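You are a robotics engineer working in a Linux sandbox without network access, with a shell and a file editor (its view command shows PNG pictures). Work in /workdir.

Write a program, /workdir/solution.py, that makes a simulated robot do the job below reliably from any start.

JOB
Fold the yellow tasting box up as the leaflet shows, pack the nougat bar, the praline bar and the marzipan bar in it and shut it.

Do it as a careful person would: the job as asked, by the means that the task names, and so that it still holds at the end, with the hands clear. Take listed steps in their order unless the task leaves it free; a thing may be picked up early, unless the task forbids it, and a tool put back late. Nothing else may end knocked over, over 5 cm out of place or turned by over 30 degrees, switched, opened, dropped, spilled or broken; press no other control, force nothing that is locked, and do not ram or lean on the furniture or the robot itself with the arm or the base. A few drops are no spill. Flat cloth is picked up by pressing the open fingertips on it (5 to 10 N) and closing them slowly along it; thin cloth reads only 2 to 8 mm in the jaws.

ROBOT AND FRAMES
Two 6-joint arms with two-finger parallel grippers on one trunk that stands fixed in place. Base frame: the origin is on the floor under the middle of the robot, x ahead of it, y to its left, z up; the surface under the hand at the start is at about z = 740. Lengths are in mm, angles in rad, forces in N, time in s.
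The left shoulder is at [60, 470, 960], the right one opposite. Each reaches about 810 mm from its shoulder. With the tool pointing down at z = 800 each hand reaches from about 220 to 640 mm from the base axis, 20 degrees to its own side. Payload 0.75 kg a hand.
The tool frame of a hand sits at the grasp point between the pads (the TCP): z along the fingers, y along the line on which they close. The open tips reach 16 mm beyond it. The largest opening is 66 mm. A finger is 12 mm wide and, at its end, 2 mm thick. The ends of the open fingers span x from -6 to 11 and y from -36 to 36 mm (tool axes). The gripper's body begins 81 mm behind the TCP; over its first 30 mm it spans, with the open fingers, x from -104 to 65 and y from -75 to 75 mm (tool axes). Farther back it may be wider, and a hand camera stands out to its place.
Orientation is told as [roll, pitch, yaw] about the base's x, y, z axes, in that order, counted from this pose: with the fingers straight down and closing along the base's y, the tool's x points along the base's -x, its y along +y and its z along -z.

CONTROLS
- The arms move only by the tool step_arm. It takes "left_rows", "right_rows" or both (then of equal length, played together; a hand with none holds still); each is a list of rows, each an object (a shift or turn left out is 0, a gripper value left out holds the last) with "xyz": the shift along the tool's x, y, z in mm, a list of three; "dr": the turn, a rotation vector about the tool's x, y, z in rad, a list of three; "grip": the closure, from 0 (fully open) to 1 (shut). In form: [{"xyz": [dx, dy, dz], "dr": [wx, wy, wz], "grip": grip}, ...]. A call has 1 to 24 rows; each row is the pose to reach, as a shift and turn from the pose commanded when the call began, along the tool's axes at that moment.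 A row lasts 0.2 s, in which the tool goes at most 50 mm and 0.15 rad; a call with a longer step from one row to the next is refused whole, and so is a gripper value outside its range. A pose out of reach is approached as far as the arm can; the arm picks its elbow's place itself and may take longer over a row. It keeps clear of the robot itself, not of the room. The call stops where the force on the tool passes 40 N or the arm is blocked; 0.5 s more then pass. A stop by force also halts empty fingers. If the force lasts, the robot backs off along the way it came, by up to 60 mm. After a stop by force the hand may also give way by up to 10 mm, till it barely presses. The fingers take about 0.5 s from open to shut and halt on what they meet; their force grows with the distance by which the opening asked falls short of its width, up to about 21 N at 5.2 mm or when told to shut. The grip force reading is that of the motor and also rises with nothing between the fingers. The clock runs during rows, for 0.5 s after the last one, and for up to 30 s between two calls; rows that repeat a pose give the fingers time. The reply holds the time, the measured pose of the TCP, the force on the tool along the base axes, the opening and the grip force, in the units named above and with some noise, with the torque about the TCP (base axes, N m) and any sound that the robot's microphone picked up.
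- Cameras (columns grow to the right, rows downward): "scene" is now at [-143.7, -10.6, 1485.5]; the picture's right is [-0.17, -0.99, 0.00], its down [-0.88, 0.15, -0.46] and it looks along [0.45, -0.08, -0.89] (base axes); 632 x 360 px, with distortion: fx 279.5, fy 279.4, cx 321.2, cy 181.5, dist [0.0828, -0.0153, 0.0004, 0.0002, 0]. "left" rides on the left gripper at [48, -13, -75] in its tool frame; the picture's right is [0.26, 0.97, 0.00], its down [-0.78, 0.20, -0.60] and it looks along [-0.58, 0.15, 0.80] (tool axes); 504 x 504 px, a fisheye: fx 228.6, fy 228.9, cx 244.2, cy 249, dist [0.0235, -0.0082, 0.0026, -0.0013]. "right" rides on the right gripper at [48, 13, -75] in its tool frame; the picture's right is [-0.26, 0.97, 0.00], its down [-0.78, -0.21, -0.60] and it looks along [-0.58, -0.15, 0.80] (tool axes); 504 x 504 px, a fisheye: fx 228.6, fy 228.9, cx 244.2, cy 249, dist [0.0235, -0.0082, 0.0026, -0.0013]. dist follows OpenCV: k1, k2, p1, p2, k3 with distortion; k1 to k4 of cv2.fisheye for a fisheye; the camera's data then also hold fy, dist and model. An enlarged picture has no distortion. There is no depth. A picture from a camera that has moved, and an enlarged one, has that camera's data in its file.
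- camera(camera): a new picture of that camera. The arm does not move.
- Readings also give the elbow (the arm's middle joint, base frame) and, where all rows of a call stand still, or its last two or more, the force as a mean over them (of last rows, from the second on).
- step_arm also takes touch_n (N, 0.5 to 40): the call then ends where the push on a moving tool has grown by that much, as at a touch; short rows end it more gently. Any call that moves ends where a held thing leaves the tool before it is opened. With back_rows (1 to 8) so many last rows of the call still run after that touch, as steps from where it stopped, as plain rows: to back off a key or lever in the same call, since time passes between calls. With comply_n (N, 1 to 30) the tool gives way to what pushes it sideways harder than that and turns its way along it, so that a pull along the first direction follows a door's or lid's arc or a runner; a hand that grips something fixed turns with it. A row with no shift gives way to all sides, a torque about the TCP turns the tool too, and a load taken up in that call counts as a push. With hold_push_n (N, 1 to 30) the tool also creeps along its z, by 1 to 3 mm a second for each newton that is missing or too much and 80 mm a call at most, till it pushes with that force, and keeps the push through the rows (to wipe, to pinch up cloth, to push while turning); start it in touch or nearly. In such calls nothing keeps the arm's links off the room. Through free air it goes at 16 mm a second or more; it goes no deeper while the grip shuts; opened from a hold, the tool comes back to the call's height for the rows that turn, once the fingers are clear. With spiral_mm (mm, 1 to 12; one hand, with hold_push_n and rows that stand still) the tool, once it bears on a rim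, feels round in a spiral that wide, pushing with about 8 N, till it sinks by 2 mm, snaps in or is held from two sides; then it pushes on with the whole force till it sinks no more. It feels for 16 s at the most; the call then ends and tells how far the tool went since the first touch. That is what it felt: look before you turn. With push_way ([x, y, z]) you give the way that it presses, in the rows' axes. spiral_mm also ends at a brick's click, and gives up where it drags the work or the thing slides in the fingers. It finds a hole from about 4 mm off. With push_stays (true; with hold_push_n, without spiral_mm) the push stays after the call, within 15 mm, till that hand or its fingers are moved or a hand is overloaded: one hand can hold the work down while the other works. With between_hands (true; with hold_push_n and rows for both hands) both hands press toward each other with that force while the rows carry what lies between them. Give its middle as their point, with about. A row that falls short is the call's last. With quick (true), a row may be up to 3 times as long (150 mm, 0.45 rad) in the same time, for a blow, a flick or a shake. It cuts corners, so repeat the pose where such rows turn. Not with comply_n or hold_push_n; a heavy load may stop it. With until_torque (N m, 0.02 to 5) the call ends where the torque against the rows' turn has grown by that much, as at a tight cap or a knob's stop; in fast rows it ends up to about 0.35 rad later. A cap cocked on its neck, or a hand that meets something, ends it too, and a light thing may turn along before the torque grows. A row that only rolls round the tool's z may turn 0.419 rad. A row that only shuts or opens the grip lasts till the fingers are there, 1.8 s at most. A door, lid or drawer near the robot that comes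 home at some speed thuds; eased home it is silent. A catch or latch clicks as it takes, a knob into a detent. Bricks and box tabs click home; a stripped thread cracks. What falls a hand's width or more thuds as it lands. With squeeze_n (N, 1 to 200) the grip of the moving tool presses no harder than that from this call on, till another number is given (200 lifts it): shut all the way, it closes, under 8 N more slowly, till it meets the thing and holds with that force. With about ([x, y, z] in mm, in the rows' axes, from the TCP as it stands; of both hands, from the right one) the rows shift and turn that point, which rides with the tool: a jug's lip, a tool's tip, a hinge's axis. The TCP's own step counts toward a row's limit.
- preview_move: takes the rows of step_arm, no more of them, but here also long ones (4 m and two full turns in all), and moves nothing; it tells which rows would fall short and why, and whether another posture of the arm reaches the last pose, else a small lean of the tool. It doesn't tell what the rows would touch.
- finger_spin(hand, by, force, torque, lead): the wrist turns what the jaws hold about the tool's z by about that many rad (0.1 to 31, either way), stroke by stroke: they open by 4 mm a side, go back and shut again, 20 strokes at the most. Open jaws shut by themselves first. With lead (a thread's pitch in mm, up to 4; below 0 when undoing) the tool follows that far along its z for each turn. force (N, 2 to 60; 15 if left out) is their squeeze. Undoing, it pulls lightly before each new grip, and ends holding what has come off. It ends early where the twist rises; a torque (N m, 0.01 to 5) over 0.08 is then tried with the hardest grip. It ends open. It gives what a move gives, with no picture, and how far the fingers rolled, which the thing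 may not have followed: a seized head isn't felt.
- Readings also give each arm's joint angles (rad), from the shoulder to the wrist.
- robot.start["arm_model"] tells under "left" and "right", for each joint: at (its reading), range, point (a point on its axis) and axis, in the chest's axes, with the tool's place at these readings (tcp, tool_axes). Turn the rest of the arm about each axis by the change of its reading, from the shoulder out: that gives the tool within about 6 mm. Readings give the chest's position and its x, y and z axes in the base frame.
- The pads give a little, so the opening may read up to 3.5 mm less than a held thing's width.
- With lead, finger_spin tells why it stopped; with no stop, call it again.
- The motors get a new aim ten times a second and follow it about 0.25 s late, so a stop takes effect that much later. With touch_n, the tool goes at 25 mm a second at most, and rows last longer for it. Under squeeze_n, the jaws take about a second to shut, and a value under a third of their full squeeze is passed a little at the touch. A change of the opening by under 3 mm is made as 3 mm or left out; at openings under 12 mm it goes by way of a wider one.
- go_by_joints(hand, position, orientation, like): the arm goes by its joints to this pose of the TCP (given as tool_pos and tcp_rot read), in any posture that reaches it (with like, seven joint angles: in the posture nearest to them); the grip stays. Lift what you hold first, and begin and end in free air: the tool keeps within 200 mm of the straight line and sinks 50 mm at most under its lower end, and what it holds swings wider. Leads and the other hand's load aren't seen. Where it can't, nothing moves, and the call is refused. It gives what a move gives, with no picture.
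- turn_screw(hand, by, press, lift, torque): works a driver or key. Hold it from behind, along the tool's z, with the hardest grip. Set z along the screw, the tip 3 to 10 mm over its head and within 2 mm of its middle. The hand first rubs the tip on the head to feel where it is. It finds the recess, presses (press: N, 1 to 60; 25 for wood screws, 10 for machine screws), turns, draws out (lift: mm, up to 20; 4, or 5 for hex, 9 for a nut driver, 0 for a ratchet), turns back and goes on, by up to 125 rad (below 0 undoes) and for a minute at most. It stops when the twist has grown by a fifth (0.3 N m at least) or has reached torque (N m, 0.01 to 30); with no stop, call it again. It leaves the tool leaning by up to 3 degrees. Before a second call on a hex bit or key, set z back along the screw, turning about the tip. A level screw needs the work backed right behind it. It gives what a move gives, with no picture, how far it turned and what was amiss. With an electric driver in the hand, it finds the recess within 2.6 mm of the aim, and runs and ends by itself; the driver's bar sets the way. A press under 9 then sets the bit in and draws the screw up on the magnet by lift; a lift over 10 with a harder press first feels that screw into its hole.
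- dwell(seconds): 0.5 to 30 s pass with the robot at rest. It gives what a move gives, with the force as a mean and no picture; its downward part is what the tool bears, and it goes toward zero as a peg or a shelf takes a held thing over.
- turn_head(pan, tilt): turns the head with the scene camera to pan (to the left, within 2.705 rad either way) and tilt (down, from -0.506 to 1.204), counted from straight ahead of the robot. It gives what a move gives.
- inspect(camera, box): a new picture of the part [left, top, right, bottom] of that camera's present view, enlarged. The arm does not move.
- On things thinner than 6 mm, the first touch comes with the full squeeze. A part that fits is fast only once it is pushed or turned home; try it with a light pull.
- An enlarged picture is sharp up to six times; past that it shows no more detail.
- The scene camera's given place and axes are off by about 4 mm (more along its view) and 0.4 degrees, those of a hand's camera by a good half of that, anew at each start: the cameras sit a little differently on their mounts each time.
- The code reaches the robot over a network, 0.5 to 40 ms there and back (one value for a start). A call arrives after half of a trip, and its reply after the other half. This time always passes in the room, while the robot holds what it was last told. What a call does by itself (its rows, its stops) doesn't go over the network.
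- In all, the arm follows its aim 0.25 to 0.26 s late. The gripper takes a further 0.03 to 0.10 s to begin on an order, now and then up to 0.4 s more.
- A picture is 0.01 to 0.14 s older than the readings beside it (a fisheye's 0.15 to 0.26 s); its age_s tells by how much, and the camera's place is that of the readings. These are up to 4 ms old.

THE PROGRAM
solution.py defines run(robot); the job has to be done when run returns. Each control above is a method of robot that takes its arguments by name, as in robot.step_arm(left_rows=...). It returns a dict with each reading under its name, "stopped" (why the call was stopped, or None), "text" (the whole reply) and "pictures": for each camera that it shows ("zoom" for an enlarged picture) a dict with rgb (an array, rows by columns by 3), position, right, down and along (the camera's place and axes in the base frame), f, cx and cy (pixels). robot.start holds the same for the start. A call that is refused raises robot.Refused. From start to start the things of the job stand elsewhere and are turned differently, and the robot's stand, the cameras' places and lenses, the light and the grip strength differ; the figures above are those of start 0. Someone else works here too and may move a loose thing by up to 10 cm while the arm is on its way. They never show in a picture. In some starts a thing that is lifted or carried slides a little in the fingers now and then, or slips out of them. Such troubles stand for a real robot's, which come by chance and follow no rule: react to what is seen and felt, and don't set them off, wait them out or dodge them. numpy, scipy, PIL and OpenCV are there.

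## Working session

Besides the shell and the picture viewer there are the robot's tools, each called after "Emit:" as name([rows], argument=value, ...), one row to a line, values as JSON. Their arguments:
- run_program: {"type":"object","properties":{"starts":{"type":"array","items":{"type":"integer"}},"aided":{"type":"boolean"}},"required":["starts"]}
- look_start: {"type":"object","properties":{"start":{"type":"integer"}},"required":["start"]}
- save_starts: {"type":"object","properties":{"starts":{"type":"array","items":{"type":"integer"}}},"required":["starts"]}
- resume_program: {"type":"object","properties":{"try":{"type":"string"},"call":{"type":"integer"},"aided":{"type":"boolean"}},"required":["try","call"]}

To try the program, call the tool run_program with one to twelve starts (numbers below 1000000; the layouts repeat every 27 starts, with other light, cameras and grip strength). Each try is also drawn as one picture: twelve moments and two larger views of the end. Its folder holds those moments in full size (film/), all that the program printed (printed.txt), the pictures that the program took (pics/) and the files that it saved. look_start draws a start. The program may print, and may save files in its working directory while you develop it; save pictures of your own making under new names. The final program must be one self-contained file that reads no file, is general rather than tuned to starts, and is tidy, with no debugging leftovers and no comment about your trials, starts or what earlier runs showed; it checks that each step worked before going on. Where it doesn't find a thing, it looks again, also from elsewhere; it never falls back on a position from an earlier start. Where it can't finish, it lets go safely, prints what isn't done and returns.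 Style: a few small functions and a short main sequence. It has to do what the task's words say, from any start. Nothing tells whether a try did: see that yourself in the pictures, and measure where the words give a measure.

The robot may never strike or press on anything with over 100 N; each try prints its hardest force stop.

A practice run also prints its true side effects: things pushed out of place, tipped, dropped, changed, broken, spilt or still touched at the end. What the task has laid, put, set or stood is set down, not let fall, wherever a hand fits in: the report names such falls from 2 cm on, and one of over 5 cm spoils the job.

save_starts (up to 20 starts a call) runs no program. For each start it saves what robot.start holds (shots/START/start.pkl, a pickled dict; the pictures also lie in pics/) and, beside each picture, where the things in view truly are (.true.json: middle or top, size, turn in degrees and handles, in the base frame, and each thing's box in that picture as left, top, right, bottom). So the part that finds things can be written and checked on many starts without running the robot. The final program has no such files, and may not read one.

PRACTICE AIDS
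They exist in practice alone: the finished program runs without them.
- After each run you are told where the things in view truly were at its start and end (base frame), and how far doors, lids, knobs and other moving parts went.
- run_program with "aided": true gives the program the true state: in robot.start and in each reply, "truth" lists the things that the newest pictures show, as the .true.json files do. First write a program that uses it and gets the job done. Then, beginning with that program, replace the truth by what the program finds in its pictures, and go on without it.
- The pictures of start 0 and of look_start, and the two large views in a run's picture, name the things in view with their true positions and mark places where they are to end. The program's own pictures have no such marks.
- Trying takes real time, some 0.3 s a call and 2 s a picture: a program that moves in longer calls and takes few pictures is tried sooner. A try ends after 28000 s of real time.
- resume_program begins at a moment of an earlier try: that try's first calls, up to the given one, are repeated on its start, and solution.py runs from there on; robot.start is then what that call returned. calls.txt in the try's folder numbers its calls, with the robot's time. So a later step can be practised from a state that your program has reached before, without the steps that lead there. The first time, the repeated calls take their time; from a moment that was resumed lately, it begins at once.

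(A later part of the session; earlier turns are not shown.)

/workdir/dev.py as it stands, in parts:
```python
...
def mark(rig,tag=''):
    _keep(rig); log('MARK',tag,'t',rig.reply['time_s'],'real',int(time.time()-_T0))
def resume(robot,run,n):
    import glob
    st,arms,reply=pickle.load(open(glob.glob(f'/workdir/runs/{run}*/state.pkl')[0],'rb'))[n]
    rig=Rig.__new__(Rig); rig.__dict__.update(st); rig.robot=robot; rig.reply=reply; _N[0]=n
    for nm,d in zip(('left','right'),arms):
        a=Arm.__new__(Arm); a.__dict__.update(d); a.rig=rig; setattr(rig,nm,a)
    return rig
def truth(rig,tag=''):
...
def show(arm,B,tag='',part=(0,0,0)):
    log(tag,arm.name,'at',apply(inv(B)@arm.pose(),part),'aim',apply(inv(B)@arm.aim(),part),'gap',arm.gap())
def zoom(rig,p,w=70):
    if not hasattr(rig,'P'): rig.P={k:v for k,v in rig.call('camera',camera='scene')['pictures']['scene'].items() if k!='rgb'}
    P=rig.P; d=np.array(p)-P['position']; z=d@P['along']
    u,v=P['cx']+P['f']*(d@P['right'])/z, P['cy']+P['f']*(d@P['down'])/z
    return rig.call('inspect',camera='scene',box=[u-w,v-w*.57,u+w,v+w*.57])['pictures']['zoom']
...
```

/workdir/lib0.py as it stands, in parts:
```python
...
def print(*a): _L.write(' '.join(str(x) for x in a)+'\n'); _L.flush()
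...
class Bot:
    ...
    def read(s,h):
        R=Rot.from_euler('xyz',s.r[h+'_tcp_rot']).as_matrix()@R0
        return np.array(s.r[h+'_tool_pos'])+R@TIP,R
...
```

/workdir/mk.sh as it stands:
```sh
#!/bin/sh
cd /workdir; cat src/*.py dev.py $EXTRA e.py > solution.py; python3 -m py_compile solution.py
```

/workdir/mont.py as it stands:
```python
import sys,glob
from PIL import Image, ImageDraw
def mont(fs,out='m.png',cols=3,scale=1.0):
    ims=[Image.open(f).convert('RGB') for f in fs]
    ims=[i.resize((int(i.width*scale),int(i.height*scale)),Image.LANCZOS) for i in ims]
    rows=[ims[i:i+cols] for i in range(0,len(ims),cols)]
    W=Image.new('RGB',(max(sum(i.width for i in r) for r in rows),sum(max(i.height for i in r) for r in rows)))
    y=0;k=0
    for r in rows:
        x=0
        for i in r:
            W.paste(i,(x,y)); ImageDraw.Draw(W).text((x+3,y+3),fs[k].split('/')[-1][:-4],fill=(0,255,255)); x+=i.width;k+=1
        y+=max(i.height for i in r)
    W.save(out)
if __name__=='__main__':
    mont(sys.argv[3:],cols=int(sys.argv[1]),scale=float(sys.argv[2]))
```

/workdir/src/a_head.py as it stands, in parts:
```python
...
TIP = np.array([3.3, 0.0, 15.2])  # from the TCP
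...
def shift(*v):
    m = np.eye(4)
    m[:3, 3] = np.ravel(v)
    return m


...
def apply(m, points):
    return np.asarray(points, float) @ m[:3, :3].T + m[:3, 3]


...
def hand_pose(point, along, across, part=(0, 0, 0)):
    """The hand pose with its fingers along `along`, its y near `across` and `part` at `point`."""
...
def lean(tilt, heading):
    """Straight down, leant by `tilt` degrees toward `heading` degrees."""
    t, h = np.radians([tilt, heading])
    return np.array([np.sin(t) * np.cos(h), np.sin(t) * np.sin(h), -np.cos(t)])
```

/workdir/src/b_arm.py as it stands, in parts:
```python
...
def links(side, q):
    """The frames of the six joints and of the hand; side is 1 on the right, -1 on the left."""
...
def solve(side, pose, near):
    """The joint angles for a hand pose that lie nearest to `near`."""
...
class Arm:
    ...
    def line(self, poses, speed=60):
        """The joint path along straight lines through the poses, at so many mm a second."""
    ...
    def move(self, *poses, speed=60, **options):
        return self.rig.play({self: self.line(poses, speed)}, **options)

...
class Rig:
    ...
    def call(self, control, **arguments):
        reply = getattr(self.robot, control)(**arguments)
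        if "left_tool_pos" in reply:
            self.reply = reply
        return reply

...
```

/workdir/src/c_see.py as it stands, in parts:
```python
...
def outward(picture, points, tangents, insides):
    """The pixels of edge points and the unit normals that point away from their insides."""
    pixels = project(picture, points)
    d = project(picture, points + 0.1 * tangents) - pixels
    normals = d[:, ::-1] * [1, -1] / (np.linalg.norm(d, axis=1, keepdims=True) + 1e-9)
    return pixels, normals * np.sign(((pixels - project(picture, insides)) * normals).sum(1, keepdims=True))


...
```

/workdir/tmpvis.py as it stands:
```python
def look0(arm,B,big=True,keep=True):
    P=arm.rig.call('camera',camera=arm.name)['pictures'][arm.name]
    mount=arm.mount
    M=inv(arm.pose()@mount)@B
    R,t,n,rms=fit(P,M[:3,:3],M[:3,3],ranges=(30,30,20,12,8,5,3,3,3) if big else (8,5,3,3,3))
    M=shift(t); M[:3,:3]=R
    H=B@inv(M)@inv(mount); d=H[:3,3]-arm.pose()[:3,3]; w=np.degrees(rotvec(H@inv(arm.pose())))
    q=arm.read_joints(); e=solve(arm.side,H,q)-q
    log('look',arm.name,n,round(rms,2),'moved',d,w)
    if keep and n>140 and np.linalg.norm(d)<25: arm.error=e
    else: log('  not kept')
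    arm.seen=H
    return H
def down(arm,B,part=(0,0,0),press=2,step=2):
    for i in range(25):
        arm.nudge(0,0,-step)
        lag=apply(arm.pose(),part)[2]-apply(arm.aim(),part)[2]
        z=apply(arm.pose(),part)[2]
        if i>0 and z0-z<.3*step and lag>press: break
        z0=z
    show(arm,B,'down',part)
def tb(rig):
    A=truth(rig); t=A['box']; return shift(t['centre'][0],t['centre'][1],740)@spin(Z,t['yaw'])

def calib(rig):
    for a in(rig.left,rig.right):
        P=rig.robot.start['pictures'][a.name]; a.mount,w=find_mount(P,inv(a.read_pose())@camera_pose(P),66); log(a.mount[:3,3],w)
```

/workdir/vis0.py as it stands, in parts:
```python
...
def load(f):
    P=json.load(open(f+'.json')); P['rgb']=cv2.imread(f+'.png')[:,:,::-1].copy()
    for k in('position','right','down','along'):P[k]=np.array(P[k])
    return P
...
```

```bash
cd /workdir
cat > e.py <<'EOF'
def experiment(robot):
    rig=resume(robot,'019',85); L,R=rig.left,rig.right
    rig.call('camera',camera='scene'); B=tb(rig)
    F=[0,-33.5,0]
    def see(tag):
        show(R,B,tag,F); rig.call('camera',camera='right'); return truth(rig)
    H=lambda x,z,t=50:B@hand_pose([x,0,z],lean(t,180),-X,F)
    P=lambda a,r=27:H(81.5+r*np.cos(np.radians(a))+1.5*np.sin(np.radians(a)),1.5+r*np.sin(np.radians(a))-1.5*np.cos(np.radians(a)))
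    arc=lambda a,b,s=80:R.move(*[P(a) for a in np.linspace(a,b,6)],speed=s)
    arc(40,140); see('hold'); rig.call('dwell',seconds=25); see('held'); arc(140,50); see('released')
    for i in range(3): arc(50,140); arc(140,50)
    see('cycled')
    arc(50,150); R.move(H(52,0)); see('press 0'); arc(150,50); see('released')
    arc(50,150); R.move(H(50,-12)); see('press 12'); zoom(rig,B[:3,3],55); arc(150,50); see('released')
    arc(50,150); R.move(H(48,-25)); see('press 25'); arc(150,50); see('released')
    mark(rig); zoom(rig,B[:3,3],55)
EOF
EXTRA="vis0.py tmpvis.py" ./mk.sh
```

```text
(no output)
```

Emit:
resume_program(try="019_start9", call=85, aided=true)

```text
start 9: the program ran to its end; ended at 132 s after 16 calls; force stops 1, the hardest at 40 N; side effects: tasting is still touched; tasting right side is still touched; picture: runs/020_start9/film.png
truly, at the start (base frame, mm): yellow tasting box middle [389.0, -120.0, 741.0], turned -88.0 degrees; nougat bar middle [434.0, -333.0, 750.0], turned 38.0 degrees; yellow tasting box inside top [391.0, -120.0, 743.0], turned -88.0 degrees; praline bar middle [618.0, -309.0, 750.0], turned 114.0 degrees; marzipan bar middle [544.0, 343.0, 750.0], turned -80.0 degrees; yellow tasting box left front ear middle [305.0, -23.0, 741.0], turned to 0.0 degrees (shut 90.0, open 0.0); yellow tasting box right side middle [393.0, -220.0, 741.0], turned to 0.0 degrees (shut 90.0, open 0.0); yellow tasting box left side middle [386.0, -20.0, 741.0], turned to 0.0 degrees (shut 90.0, open 0.0); yellow tasting box right back ear middle [472.0, -217.0, 741.0], turned to 0.0 degrees (shut 90.0, open 0.0); yellow tasting box right front ear middle [312.0, -222.0, 741.0], turned to 0.0 degrees (shut 90.0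, open 0.0); yellow tasting box wall top middle [287.0, -123.0, 741.0], turned to -0.0 degrees (shut 90.0, open 0.0); yellow tasting box front wall middle [309.0, -123.0, 741.0], turned to -0.0 degrees (shut 90.0, open 0.0); yellow tasting box inner wall middle [266.0, -124.0, 741.0], turned to -0.0 degrees (shut 90.0, open 0.0); yellow tasting box right lid wing middle [550.0, -205.0, 741.0], turned to 0.0 degrees (shut 90.0, open 0.0); yellow tasting box left back ear middle [465.0, -17.0, 741.0], turned to 0.0 degrees (shut 90.0, open 0.0); yellow tasting box back wall middle [470.0, -117.0, 741.0], turned to -0.0 degrees (shut 90.0, open 0.0)
truly, at the end (base frame, mm): yellow tasting box middle [429.0, -10.0, 741.0], turned -92.0 degrees; nougat bar middle [434.0, -333.0, 750.0], turned 38.0 degrees; yellow tasting box inside top [430.0, -10.0, 743.0], turned -92.0 degrees; marzipan bar middle [544.0, 343.0, 750.0], turned -80.0 degrees; yellow tasting box right side middle [426.0, -77.0, 752.0], turned to 144.9 degrees (shut 90.0, open 0.0); yellow tasting box left side middle [433.0, 89.0, 745.0], turned to 11.7 degrees (shut 90.0, open 0.0); yellow tasting box right back ear middle [503.0, -85.0, 760.0], turned to -26.3 degrees (shut 90.0, open 0.0); yellow tasting box front wall middle [348.0, -7.0, 742.0], turned to 0.4 degrees (shut 90.0, open 0.0); yellow tasting box back wall middle [509.0, -14.0, 742.0], turned to 0.1 degrees (shut 90.0, open 0.0); yellow tasting box right front ear middle [347.0, -79.0, 760.0], turned to -26.3 degrees (shut 90.0, open 0.0); yellow tasting box left front ear middle [352.0, 92.0, 745.0], turned to 0.1 degrees (shut 90.0, open 0.0); yellow tasting box left back ear middle [512.0, 86.0, 745.0], turned to 0.2 degrees (shut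 90.0, open 0.0); yellow tasting box wall top middle [327.0, -6.0, 742.0], turned to -0.0 degrees (shut 90.0, open 0.0); yellow tasting box inner wall middle [305.0, -5.0, 742.0], turned to -0.0 degrees (shut 90.0, open 0.0); yellow tasting box right lid wing middle [582.0, -107.0, 742.0], turned to 0.0 degrees (shut 90.0, open 0.0); yellow tasting box lid middle [584.0, -17.0, 742.0], turned to -0.1 degrees (shut 90.0, open 0.0)
truly, parts that move: yellow tasting box left front ear turns from 90 (shut) to 0 (open) degrees: 0 at the start, 0 to 0.1 on the way, 0.1 at the end; yellow tasting box right side turns from 90 (shut) to 0 (open) degrees: 0 at the start, 0 to 144.9 on the way, 144.9 at the end; yellow tasting box left side turns from 90 (shut) to 0 (open) degrees: 0 at the start, 0 to 11.7 on the way, 11.7 at the end; yellow tasting box right back ear turns from 90 (shut) to 0 (open) degrees: 0 at the start, -26.3 to 0 on the way, -26.3 at the end; yellow tasting box right front ear turns from 90 (shut) to 0 (open) degrees: 0 at the start, -26.3 to 0 on the way, -26.3 at the end; yellow tasting box wall top turns from 90 (shut) to 0 (open) degrees: -0 at the start, -0 to -0 on the way, -0 at the end; yellow tasting box front wall turns from 90 (shut) to 0 (open) degrees: -0 at the start, -0 to 0.9 on the way, 0.4 at the end; yellow tasting box inner wall turns from 90 (shut) to 0 (open) degrees: -0 at the start, -0 to -0 on the way, -0 at the end
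```

```bash
cd /workdir && cat $(ls -d runs/* | tail -1)/log.txt; ls $(ls -d runs/* | tail -1)/pics | grep png | tr '\n' ' '
```

```text
#86 TRUTH  BOX [424.0, -16.0, 741.0] -94.0 tilt 0; right side=72.2; left side=11.7; right front ear=-4.7; right back ear=-4.7
#87 hold right at [65.7  4.7 19.5] aim [61.8 -0.  20. ] gap 66.0
#88 TRUTH  BOX [424.0, -16.0, 741.0] -94.0 tilt 0; right side=136.1; left side=11.7; right back ear=-4.9; right front ear=-4.9
#89 held right at [65.5  4.9 19.5] aim [61.8 -0.  20. ] gap 66.0
#90 TRUTH  BOX [424.0, -16.0, 741.0] -94.0 tilt 0; right side=136.6; left side=11.7; right back ear=-6.2; right front ear=-6.2
#91 released right at [101.9   0.1  20.1] aim [100.   -0.   21.2] gap 66.0
#92 TRUTH  BOX [424.0, -16.0, 741.0] -94.0 tilt 0; right side=78.7; left side=11.7; right back ear=-5.6; right front ear=-5.6
#98 cycled right at [102.3   2.   20.1] aim [100.   -0.   21.2] gap 66.0
#99 TRUTH  BOX [424.0, -16.0, 741.0] -94.0 tilt 0; right side=78.9; left side=11.7; right back ear=-5.2; right front ear=-5.2
#101  experiment(robot)
         ~~~~~~~~~~^^^^^^^
  File "solution.py", line 473, in experiment
    arc(50,150); R.move(H(52,0)); see('press 0'); arc(150,50); see('released')
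                 ~~~~~~^^^^^^^^^
  File "solution.py", line 182, in move
    return self.rig.play({self: self.line(poses, speed)}, **options)
           ~~~~~~~~~~~~~^^^^^^^^^^^^^^^^^^^^^^^^^^^^^^^^^^^^^^^^^^^^
  File "solution.py", line 234, in play
    raise Trouble(f"a move fell short: {reply['stopped'] or 'out of reach'}")
<run_path>.Trouble: a move fell short: stopped in row 2 (right hand): the force on the tool passed its limit at 40 N (the readings are from after the stop); the commanded pose is now the measured one

105_right.png 106_scene.png 108_right.png 111_right.png 113_right.png 121_right.png 
```

```bash
cd /workdir
cat > top.py <<'EOF'
import numpy as np,cv2,json,sys
from vis0 import load
def top(P,z=740,s=4,x0=120,x1=860,y0=-560,y1=560):
    X,Y=np.meshgrid(np.arange(x1,x0,-s),np.arange(y1,y0,-s),indexing='ij')
    d=np.stack([X,Y,0*X+z],-1)-P['position']; c=np.stack([d@P['right'],d@P['down'],d@P['along']],-1)
    u,v=c[...,0]/c[...,2],c[...,1]/c[...,2]; r=u*u+v*v; k=P['dist']; f=1+k[0]*r+k[1]*r*r
    im=cv2.remap(P['rgb'],(P['cx']+P['f']*u*f).astype('f4'),(P['cy']+P['fy']*v*f).astype('f4'),cv2.INTER_LINEAR)
    return im
T=[]
for n in range(14):
    P=load(f'shots/{n}/pics/000_scene'); im=top(P).copy()
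    q=lambda x,y:(int((560-y)/4),int((860-x)/4))
    cv2.rectangle(im,q(420-61,82),q(420+61,-82),(255,0,0),1); cv2.rectangle(im,q(420-142,118),q(420+242,-118),(255,0,255),1)
    cv2.putText(im,str(n),(2,180),0,.6,(255,255,0),2); T.append(im)
T+= [T[0]*0]*2
cv2.imwrite('m.png',np.vstack([np.hstack(T[i:i+4]) for i in range(0,16,4)])[:,:,::-1])
EOF
python3 top.py
```

```text
(no output)
```

View /workdir/m.png

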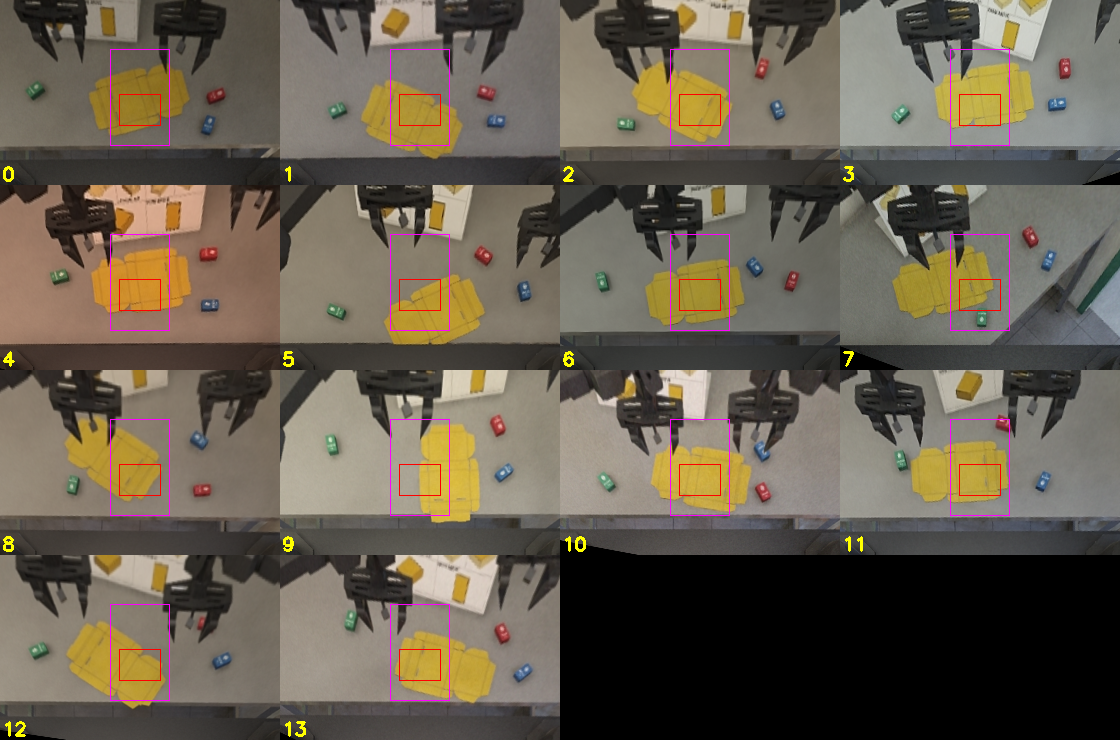

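```bash
cd /workdir && r=runs/019_start9/pics; python3 mont.py 2 1 $r/104_zoom.png $r/091_zoom.png $r/103_right.png $r/101_right.png
```

```text
(no output)
```

View /workdir/m.png

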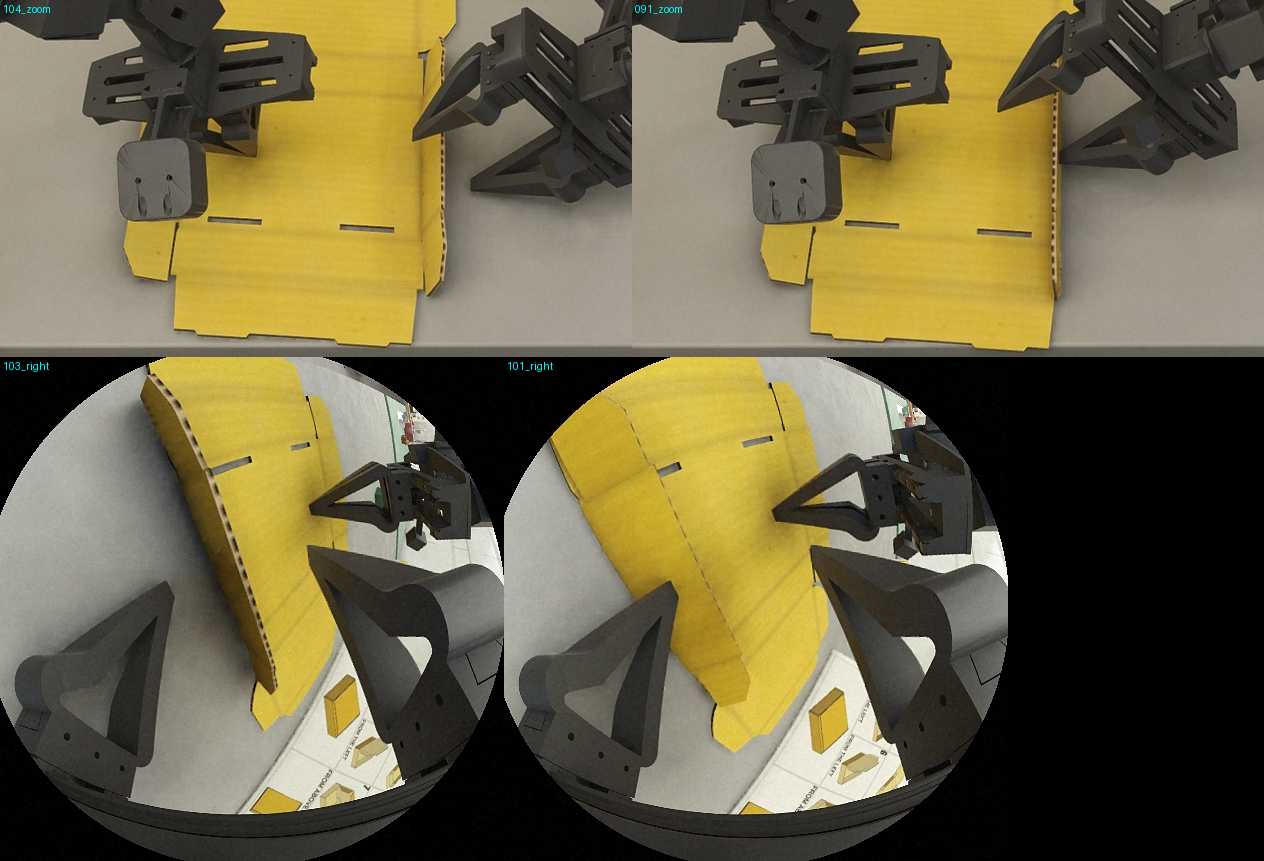

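```bash
cd /workdir && cat > stiff.py <<'EOF'
import pickle,glob,numpy as np
exec(open('src/a_head.py').read()); exec(open('src/b_arm.py').read())
np.set_printoptions(precision=3,suppress=True,linewidth=200)
D=[];T=[];seen=set()
for f in sorted(glob.glob('runs/0*/state.pkl')):
    for n,(st,arms,r) in pickle.load(open(f,'rb')).items():
        for a in arms:
            nm=a['name']
            if nm+'_tool_pos' not in r or r.get('stopped'): continue
            key=(r['time_s'],nm,tuple(r[nm+'_tool_pos']))
            if key in seen: continue
            seen.add(key)
            m=shift(r[nm+'_tool_pos']); m[:3,:3]=Rotation.from_euler('xyz',r[nm+'_tcp_rot']).as_matrix()*[-1,1,-1]
            s=a['side']; q=solve(s,m@shift(TIP),np.delete(r[nm+'_joint angles'],2)); c=solve(s,a['command'],q)
            if abs(q[4])<.3: continue
            fr=links(s,q); ax=[fr[i][:3,k]*sg for i,(k,sg) in enumerate([(2,s),(1,1),(1,1),(2,s),(1,1),(2,s)])]
            F=np.array(r[nm+'_ft_force']); M=np.array(r[nm+'_moment'])
            T.append([w@(M+np.cross((m[:3,3]-g[:3,3])/1e3,F)) for w,g in zip(ax,fr)]); D.append(c-q)
D=np.array(D);T=np.array(T); print(len(D))
for j in range(6):
    A=np.c_[D[:,j],np.ones(len(D))]; w=np.ones(len(D))
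    for i in range(10):
        x=np.linalg.lstsq(A*w[:,None],-T[:,j]*w,rcond=None)[0]; r=-T[:,j]-A@x; w=1/(1+(r/(2*np.median(abs(r))))**2)
    print(j,x,'res',np.median(abs(r)),'range',np.percentile(D[:,j],[1,10,50,90,99]))
EOF
python3 stiff.py
```

```text
Traceback (most recent call last):
  File "/workdir/stiff.py", line 6, in <module>
    for n,(st,arms,r) in pickle.load(open(f,'rb')).items():
          ^^^^^^^^^^^
ValueError: not enough values to unpack (expected 3, got 2)
```

```bash
cd /workdir && sed -i "s#runs/0\*/state.pkl#runs/0[12][0-9]*/state.pkl#; s#for n,(st,arms,r) in pickle.load(open(f,'rb')).items():#for (st,arms,r) in [v for v in pickle.load(open(f,'rb')).values() if len(v)==3]:#" stiff.py && python3 stiff.py
```

```text
395
0 [47.104 -0.162] res 0.5244433638238747 range [-0.009 -0.004  0.     0.012  0.02 ]
1 [114.793   0.336] res 0.9363982559922164 range [-0.04  -0.031  0.012  0.034  0.04 ]
2 [141.972  -0.409] res 1.1370897204643047 range [-0.021 -0.012 -0.002  0.011  0.018]
3 [5.958 0.069] res 0.26293502999528956 range [-0.039 -0.027 -0.004  0.019  0.029]
4 [123.252  -0.657] res 0.8960954459587558 range [-0.016 -0.012 -0.003  0.009  0.016]
5 [0.32 0.01] res 0.032459293802372634 range [-0.032 -0.016 -0.002  0.023  0.039]
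```

```bash
cd /workdir && cat >> stiff.py <<'EOF'
im=np.full((600,900,3),255,'u1')
for j in range(6):
    ox,oy=150+300*(j%3),150+300*(j//3); sx=140/abs(D[:,j]).max(); sy=140/abs(T[:,j]).max()
    cv2.line(im,(ox-140,oy),(ox+140,oy),(180,)*3); cv2.line(im,(ox,oy-140),(ox,oy+140),(180,)*3)
    cv2.putText(im,f'j{j} {140/sx:.3f} {140/sy:.2f}',(ox-140,oy-125),0,.45,(0,0,0))
    for d,t in zip(D[:,j],T[:,j]): cv2.circle(im,(int(ox+d*sx),int(oy+t*sy)),1,(255,0,0),-1)
cv2.imwrite('m.png',im)
EOF
python3 stiff.py >/dev/null
```

```text
(no output)
```

View /workdir/m.png

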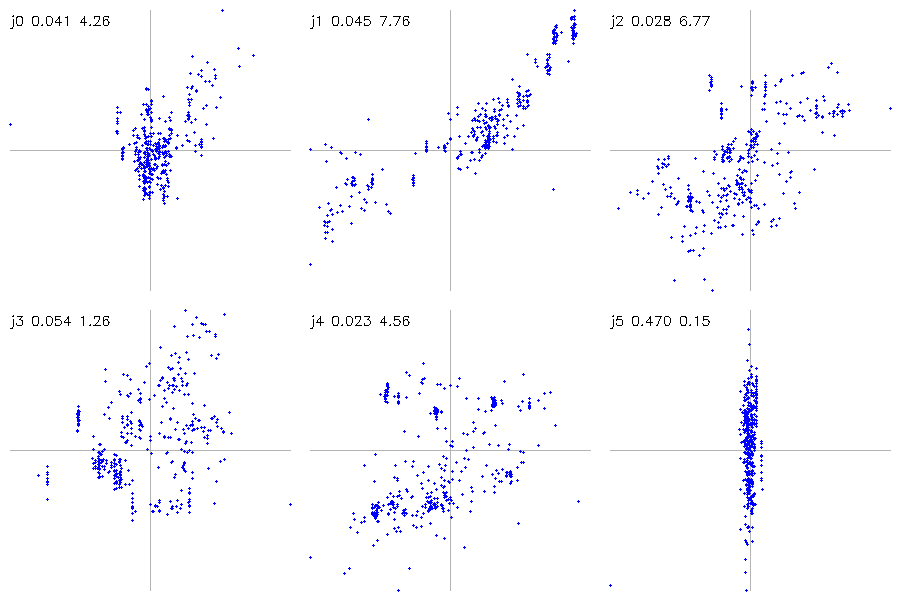

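```bash
cd /workdir && cat > stiff.py <<'EOF'
import pickle,glob,numpy as np
exec(open('src/a_head.py').read()); exec(open('src/b_arm.py').read())
np.set_printoptions(precision=1,suppress=True,linewidth=200)
seen=set()
K=np.array([43,265,227,10,37,10.4])
for f in sorted(glob.glob('runs/01[4-9]*/state.pkl')):
    for n,(st,arms,r) in pickle.load(open(f,'rb')).items():
        for a in arms:
            nm=a['name']
            if nm+'_tool_pos' not in r or r.get('stopped'): continue
            m=shift(r[nm+'_tool_pos']); m[:3,:3]=Rotation.from_euler('xyz',r[nm+'_tcp_rot']).as_matrix()*[-1,1,-1]
            s=a['side']; q=solve(s,m@shift(TIP),np.delete(r[nm+'_joint angles'],2))
            key=(nm,tuple(a['goal'].round(4)))
            if key in seen: continue
            seen.add(key)
            fr=links(s,q); ax=[fr[i][:3,k]*sg for i,(k,sg) in enumerate([(2,s),(1,1),(1,1),(2,s),(1,1),(2,s)])]
            e=links(s,a['goal'])[-1][:3,3]-fr[-1][:3,3]
            if np.linalg.norm(e)<8: continue
            tip=apply(fr[-1],[0,-r[nm+'_finger_gap']/2,0])
            J=np.array([np.cross(w,(tip-g[:3,3])/1e3) for w,g in zip(ax,fr)])
            d=a['goal']-q
            F=np.linalg.lstsq(J/K[:,None],d,rcond=None)[0]
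            print(f[5:8],n,nm[0],'dq',d*1e3,'fit',(J/K[:,None])@F*1e3,'F',F,'read',-np.array(r[nm+'_ft_force']))
EOF
python3 stiff.py
```

```text
014 44 r dq [  1.   18.4  -1.9  13.3 -17.1  -2. ] fit [  2.5  14.8   5.1  12.6 -18.2  -3. ] F [ 1.5  1.8 -9.4] read [ 11.4  10.8 -16.7]
014 48 r dq [ 1.5 13.7  3.6 15.3 -1.5 -7.1] fit [ 0.7 11.3  6.4 14.8 -3.7  1. ] F [-0.2 -0.1 -6.2] read [ 10.4  13.9 -11.6]
014 50 r dq [-0.6  4.4 16.9  9.6 -6.9 -5.6] fit [-2.7  9.8  5.2 10.3 -5.7  0.2] F [ 0.1 -0.2 -5.3] read [ 4.9  6.7 -7.6]
015 63 r dq [10.2  9.4 -1.7 17.3 -4.9 -0.3] fit [13.5  6.   1.5 14.6 -6.4  0.5] F [ 0.4  2.1 -3.8] read [10.4 14.1 -9.3]
016 35 l dq [ -37.5   23.4   36.8   49.6   17.2 -464.7] fit [-27.3  -5.5 -10.8  47.1  28.3  -1.3] F [ 5.4 -2.8  0.5] read [-9.1  7.8  8.1]
017 38 l dq [ -4.8  30.7   1.2 -22.2   2.9  13.6] fit [ -1.7  23.7  10.4 -25.4  -0.6   0.6] F [  2.6  -2.6 -13.4] read [ 11.4 -10.9 -19.1]
017 49 r dq [ 16.1   4.9   1.5  25.7 -21.5 -17.1] fit [ 16.9   6.7  -3.   23.4 -24.7  -6. ] F [ 2.8  4.8 -6.1] read [ 14.1  20.1 -10.7]
017 51 r dq [ 11.9  -8.2   1.3  29.6  -8.4 -14.8] fit [ 13.9  -5.4  -6.3  26.  -12.   -0.8] F [0.8 2.5 2. ] read [0.8 5.9 7.8]
017 53 r dq [ 11.9  -8.4  -2.9  29.1  -5.3 -12. ] fit [13.2 -7.1 -6.5 26.4 -9.1  0.3] F [0.3 2.  3.3] read [1.4 8.3 6.3]
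017 55 r dq [ 11.9  -7.7  -4.5  29.   -5.1 -10.4] fit [13.1 -7.1 -6.5 26.7 -8.7  0.5] F [0.3 1.9 3.4] read [2.5 8.9 5.9]
017 67 r dq [ 13.5   8.5  -6.   27.4 -10.7 -18.4] fit [ 16.7   4.6  -2.5  23.  -17.8  -3.4] F [ 1.8  3.8 -4.4] read [ 14.6  18.3 -11. ]
017 69 r dq [12.6 -7.3 -4.3 18.6 -4.5 -1.6] fit [10.2 -5.6 -4.6 20.1 -4.9  0.9] F [0.  1.3 2.7] read [-4.7  2.   6.4]
017 71 r dq [ 13.1  -6.   -2.2  23.  -11.1  -9.7] fit [ 11.5  -3.3  -5.3  22.9 -13.   -1.7] F [1.1 2.5 0.9] read [2.5 8.3 7.9]
017 73 r dq [ 14.2  -7.6  -3.2  20.6 -12.4  -8.4] fit [ 10.3  -3.8  -5.6  22.3 -13.5  -1.9] F [1.1 2.4 1.2] read [3.2 9.  6.9]
017 74 r dq [ 15.9  -4.4  -2.8  24.4 -11.7  -8.2] fit [ 13.1  -1.9  -4.4  25.3 -13.3  -1.3] F [1.  2.6 0.3] read [ 4.3 10.8  4.4]
018 50 r dq [ 13.5   6.8  -0.1  20.2 -12.4  -5.2] fit [ 13.6   6.    1.   19.7 -13.7  -1.6] F [ 1.1  2.9 -3.5] read [13.1 22.3 -7.1]
018 53 r dq [15.2  5.7 -2.5 22.1 -5.4  1.2] fit [15.2  3.7  0.8 22.2 -6.   0.9] F [ 0.1  2.  -2.3] read [-11.2  -3.8  -2.3]
019 63 l dq [ -1.1  28.3   0.6 -14.2  -6.    9.9] fit [  1.1  22.7   8.7 -16.4  -8.2   0.1] F [  3.1  -4.1 -12.3] read [ 11.2 -14.3 -15.7]
019 65 r dq [ 10.5 -13.2  -0.9  17.7  12.8  -5.8] fit [ 8.7 -5.6 -3.1 19.5 11.9  3. ] F [-0.6  0.5  3.2] read [ 2.   7.5 11.1]
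019 69 r dq [16.4 -2.8 -6.5 13.3  8.5  1.7] fit [16.  -1.8 -1.9 14.4  8.5  2.2] F [-0.4  1.6  0.8] read [ 8.8 12.7 -4.8]
019 73 r dq [12.4 -1.6 -4.   6.9  7.8  0.6] fit [12.2 -1.3 -0.8  7.8  6.9  2.5] F [-0.6  0.9  0.7] read [ 8.2 12.8 -5.9]
019 78 r dq [15.4  2.4 -2.5  7.2  3.5 -2.2] fit [15.5  1.8 -0.9  7.8  2.  -0.1] F [ 0.3  2.2 -1.6] read [ 8.3 10.8 -7.1]
019 82 r dq [ 15.1  17.6  -1.9  13.9   6.6 -14.1] fit [18.2  5.1 -2.2 13.7 -4.7 -4.7] F [ 2.   4.4 -4.3] read [ 13.7  21.7 -18.8]
```

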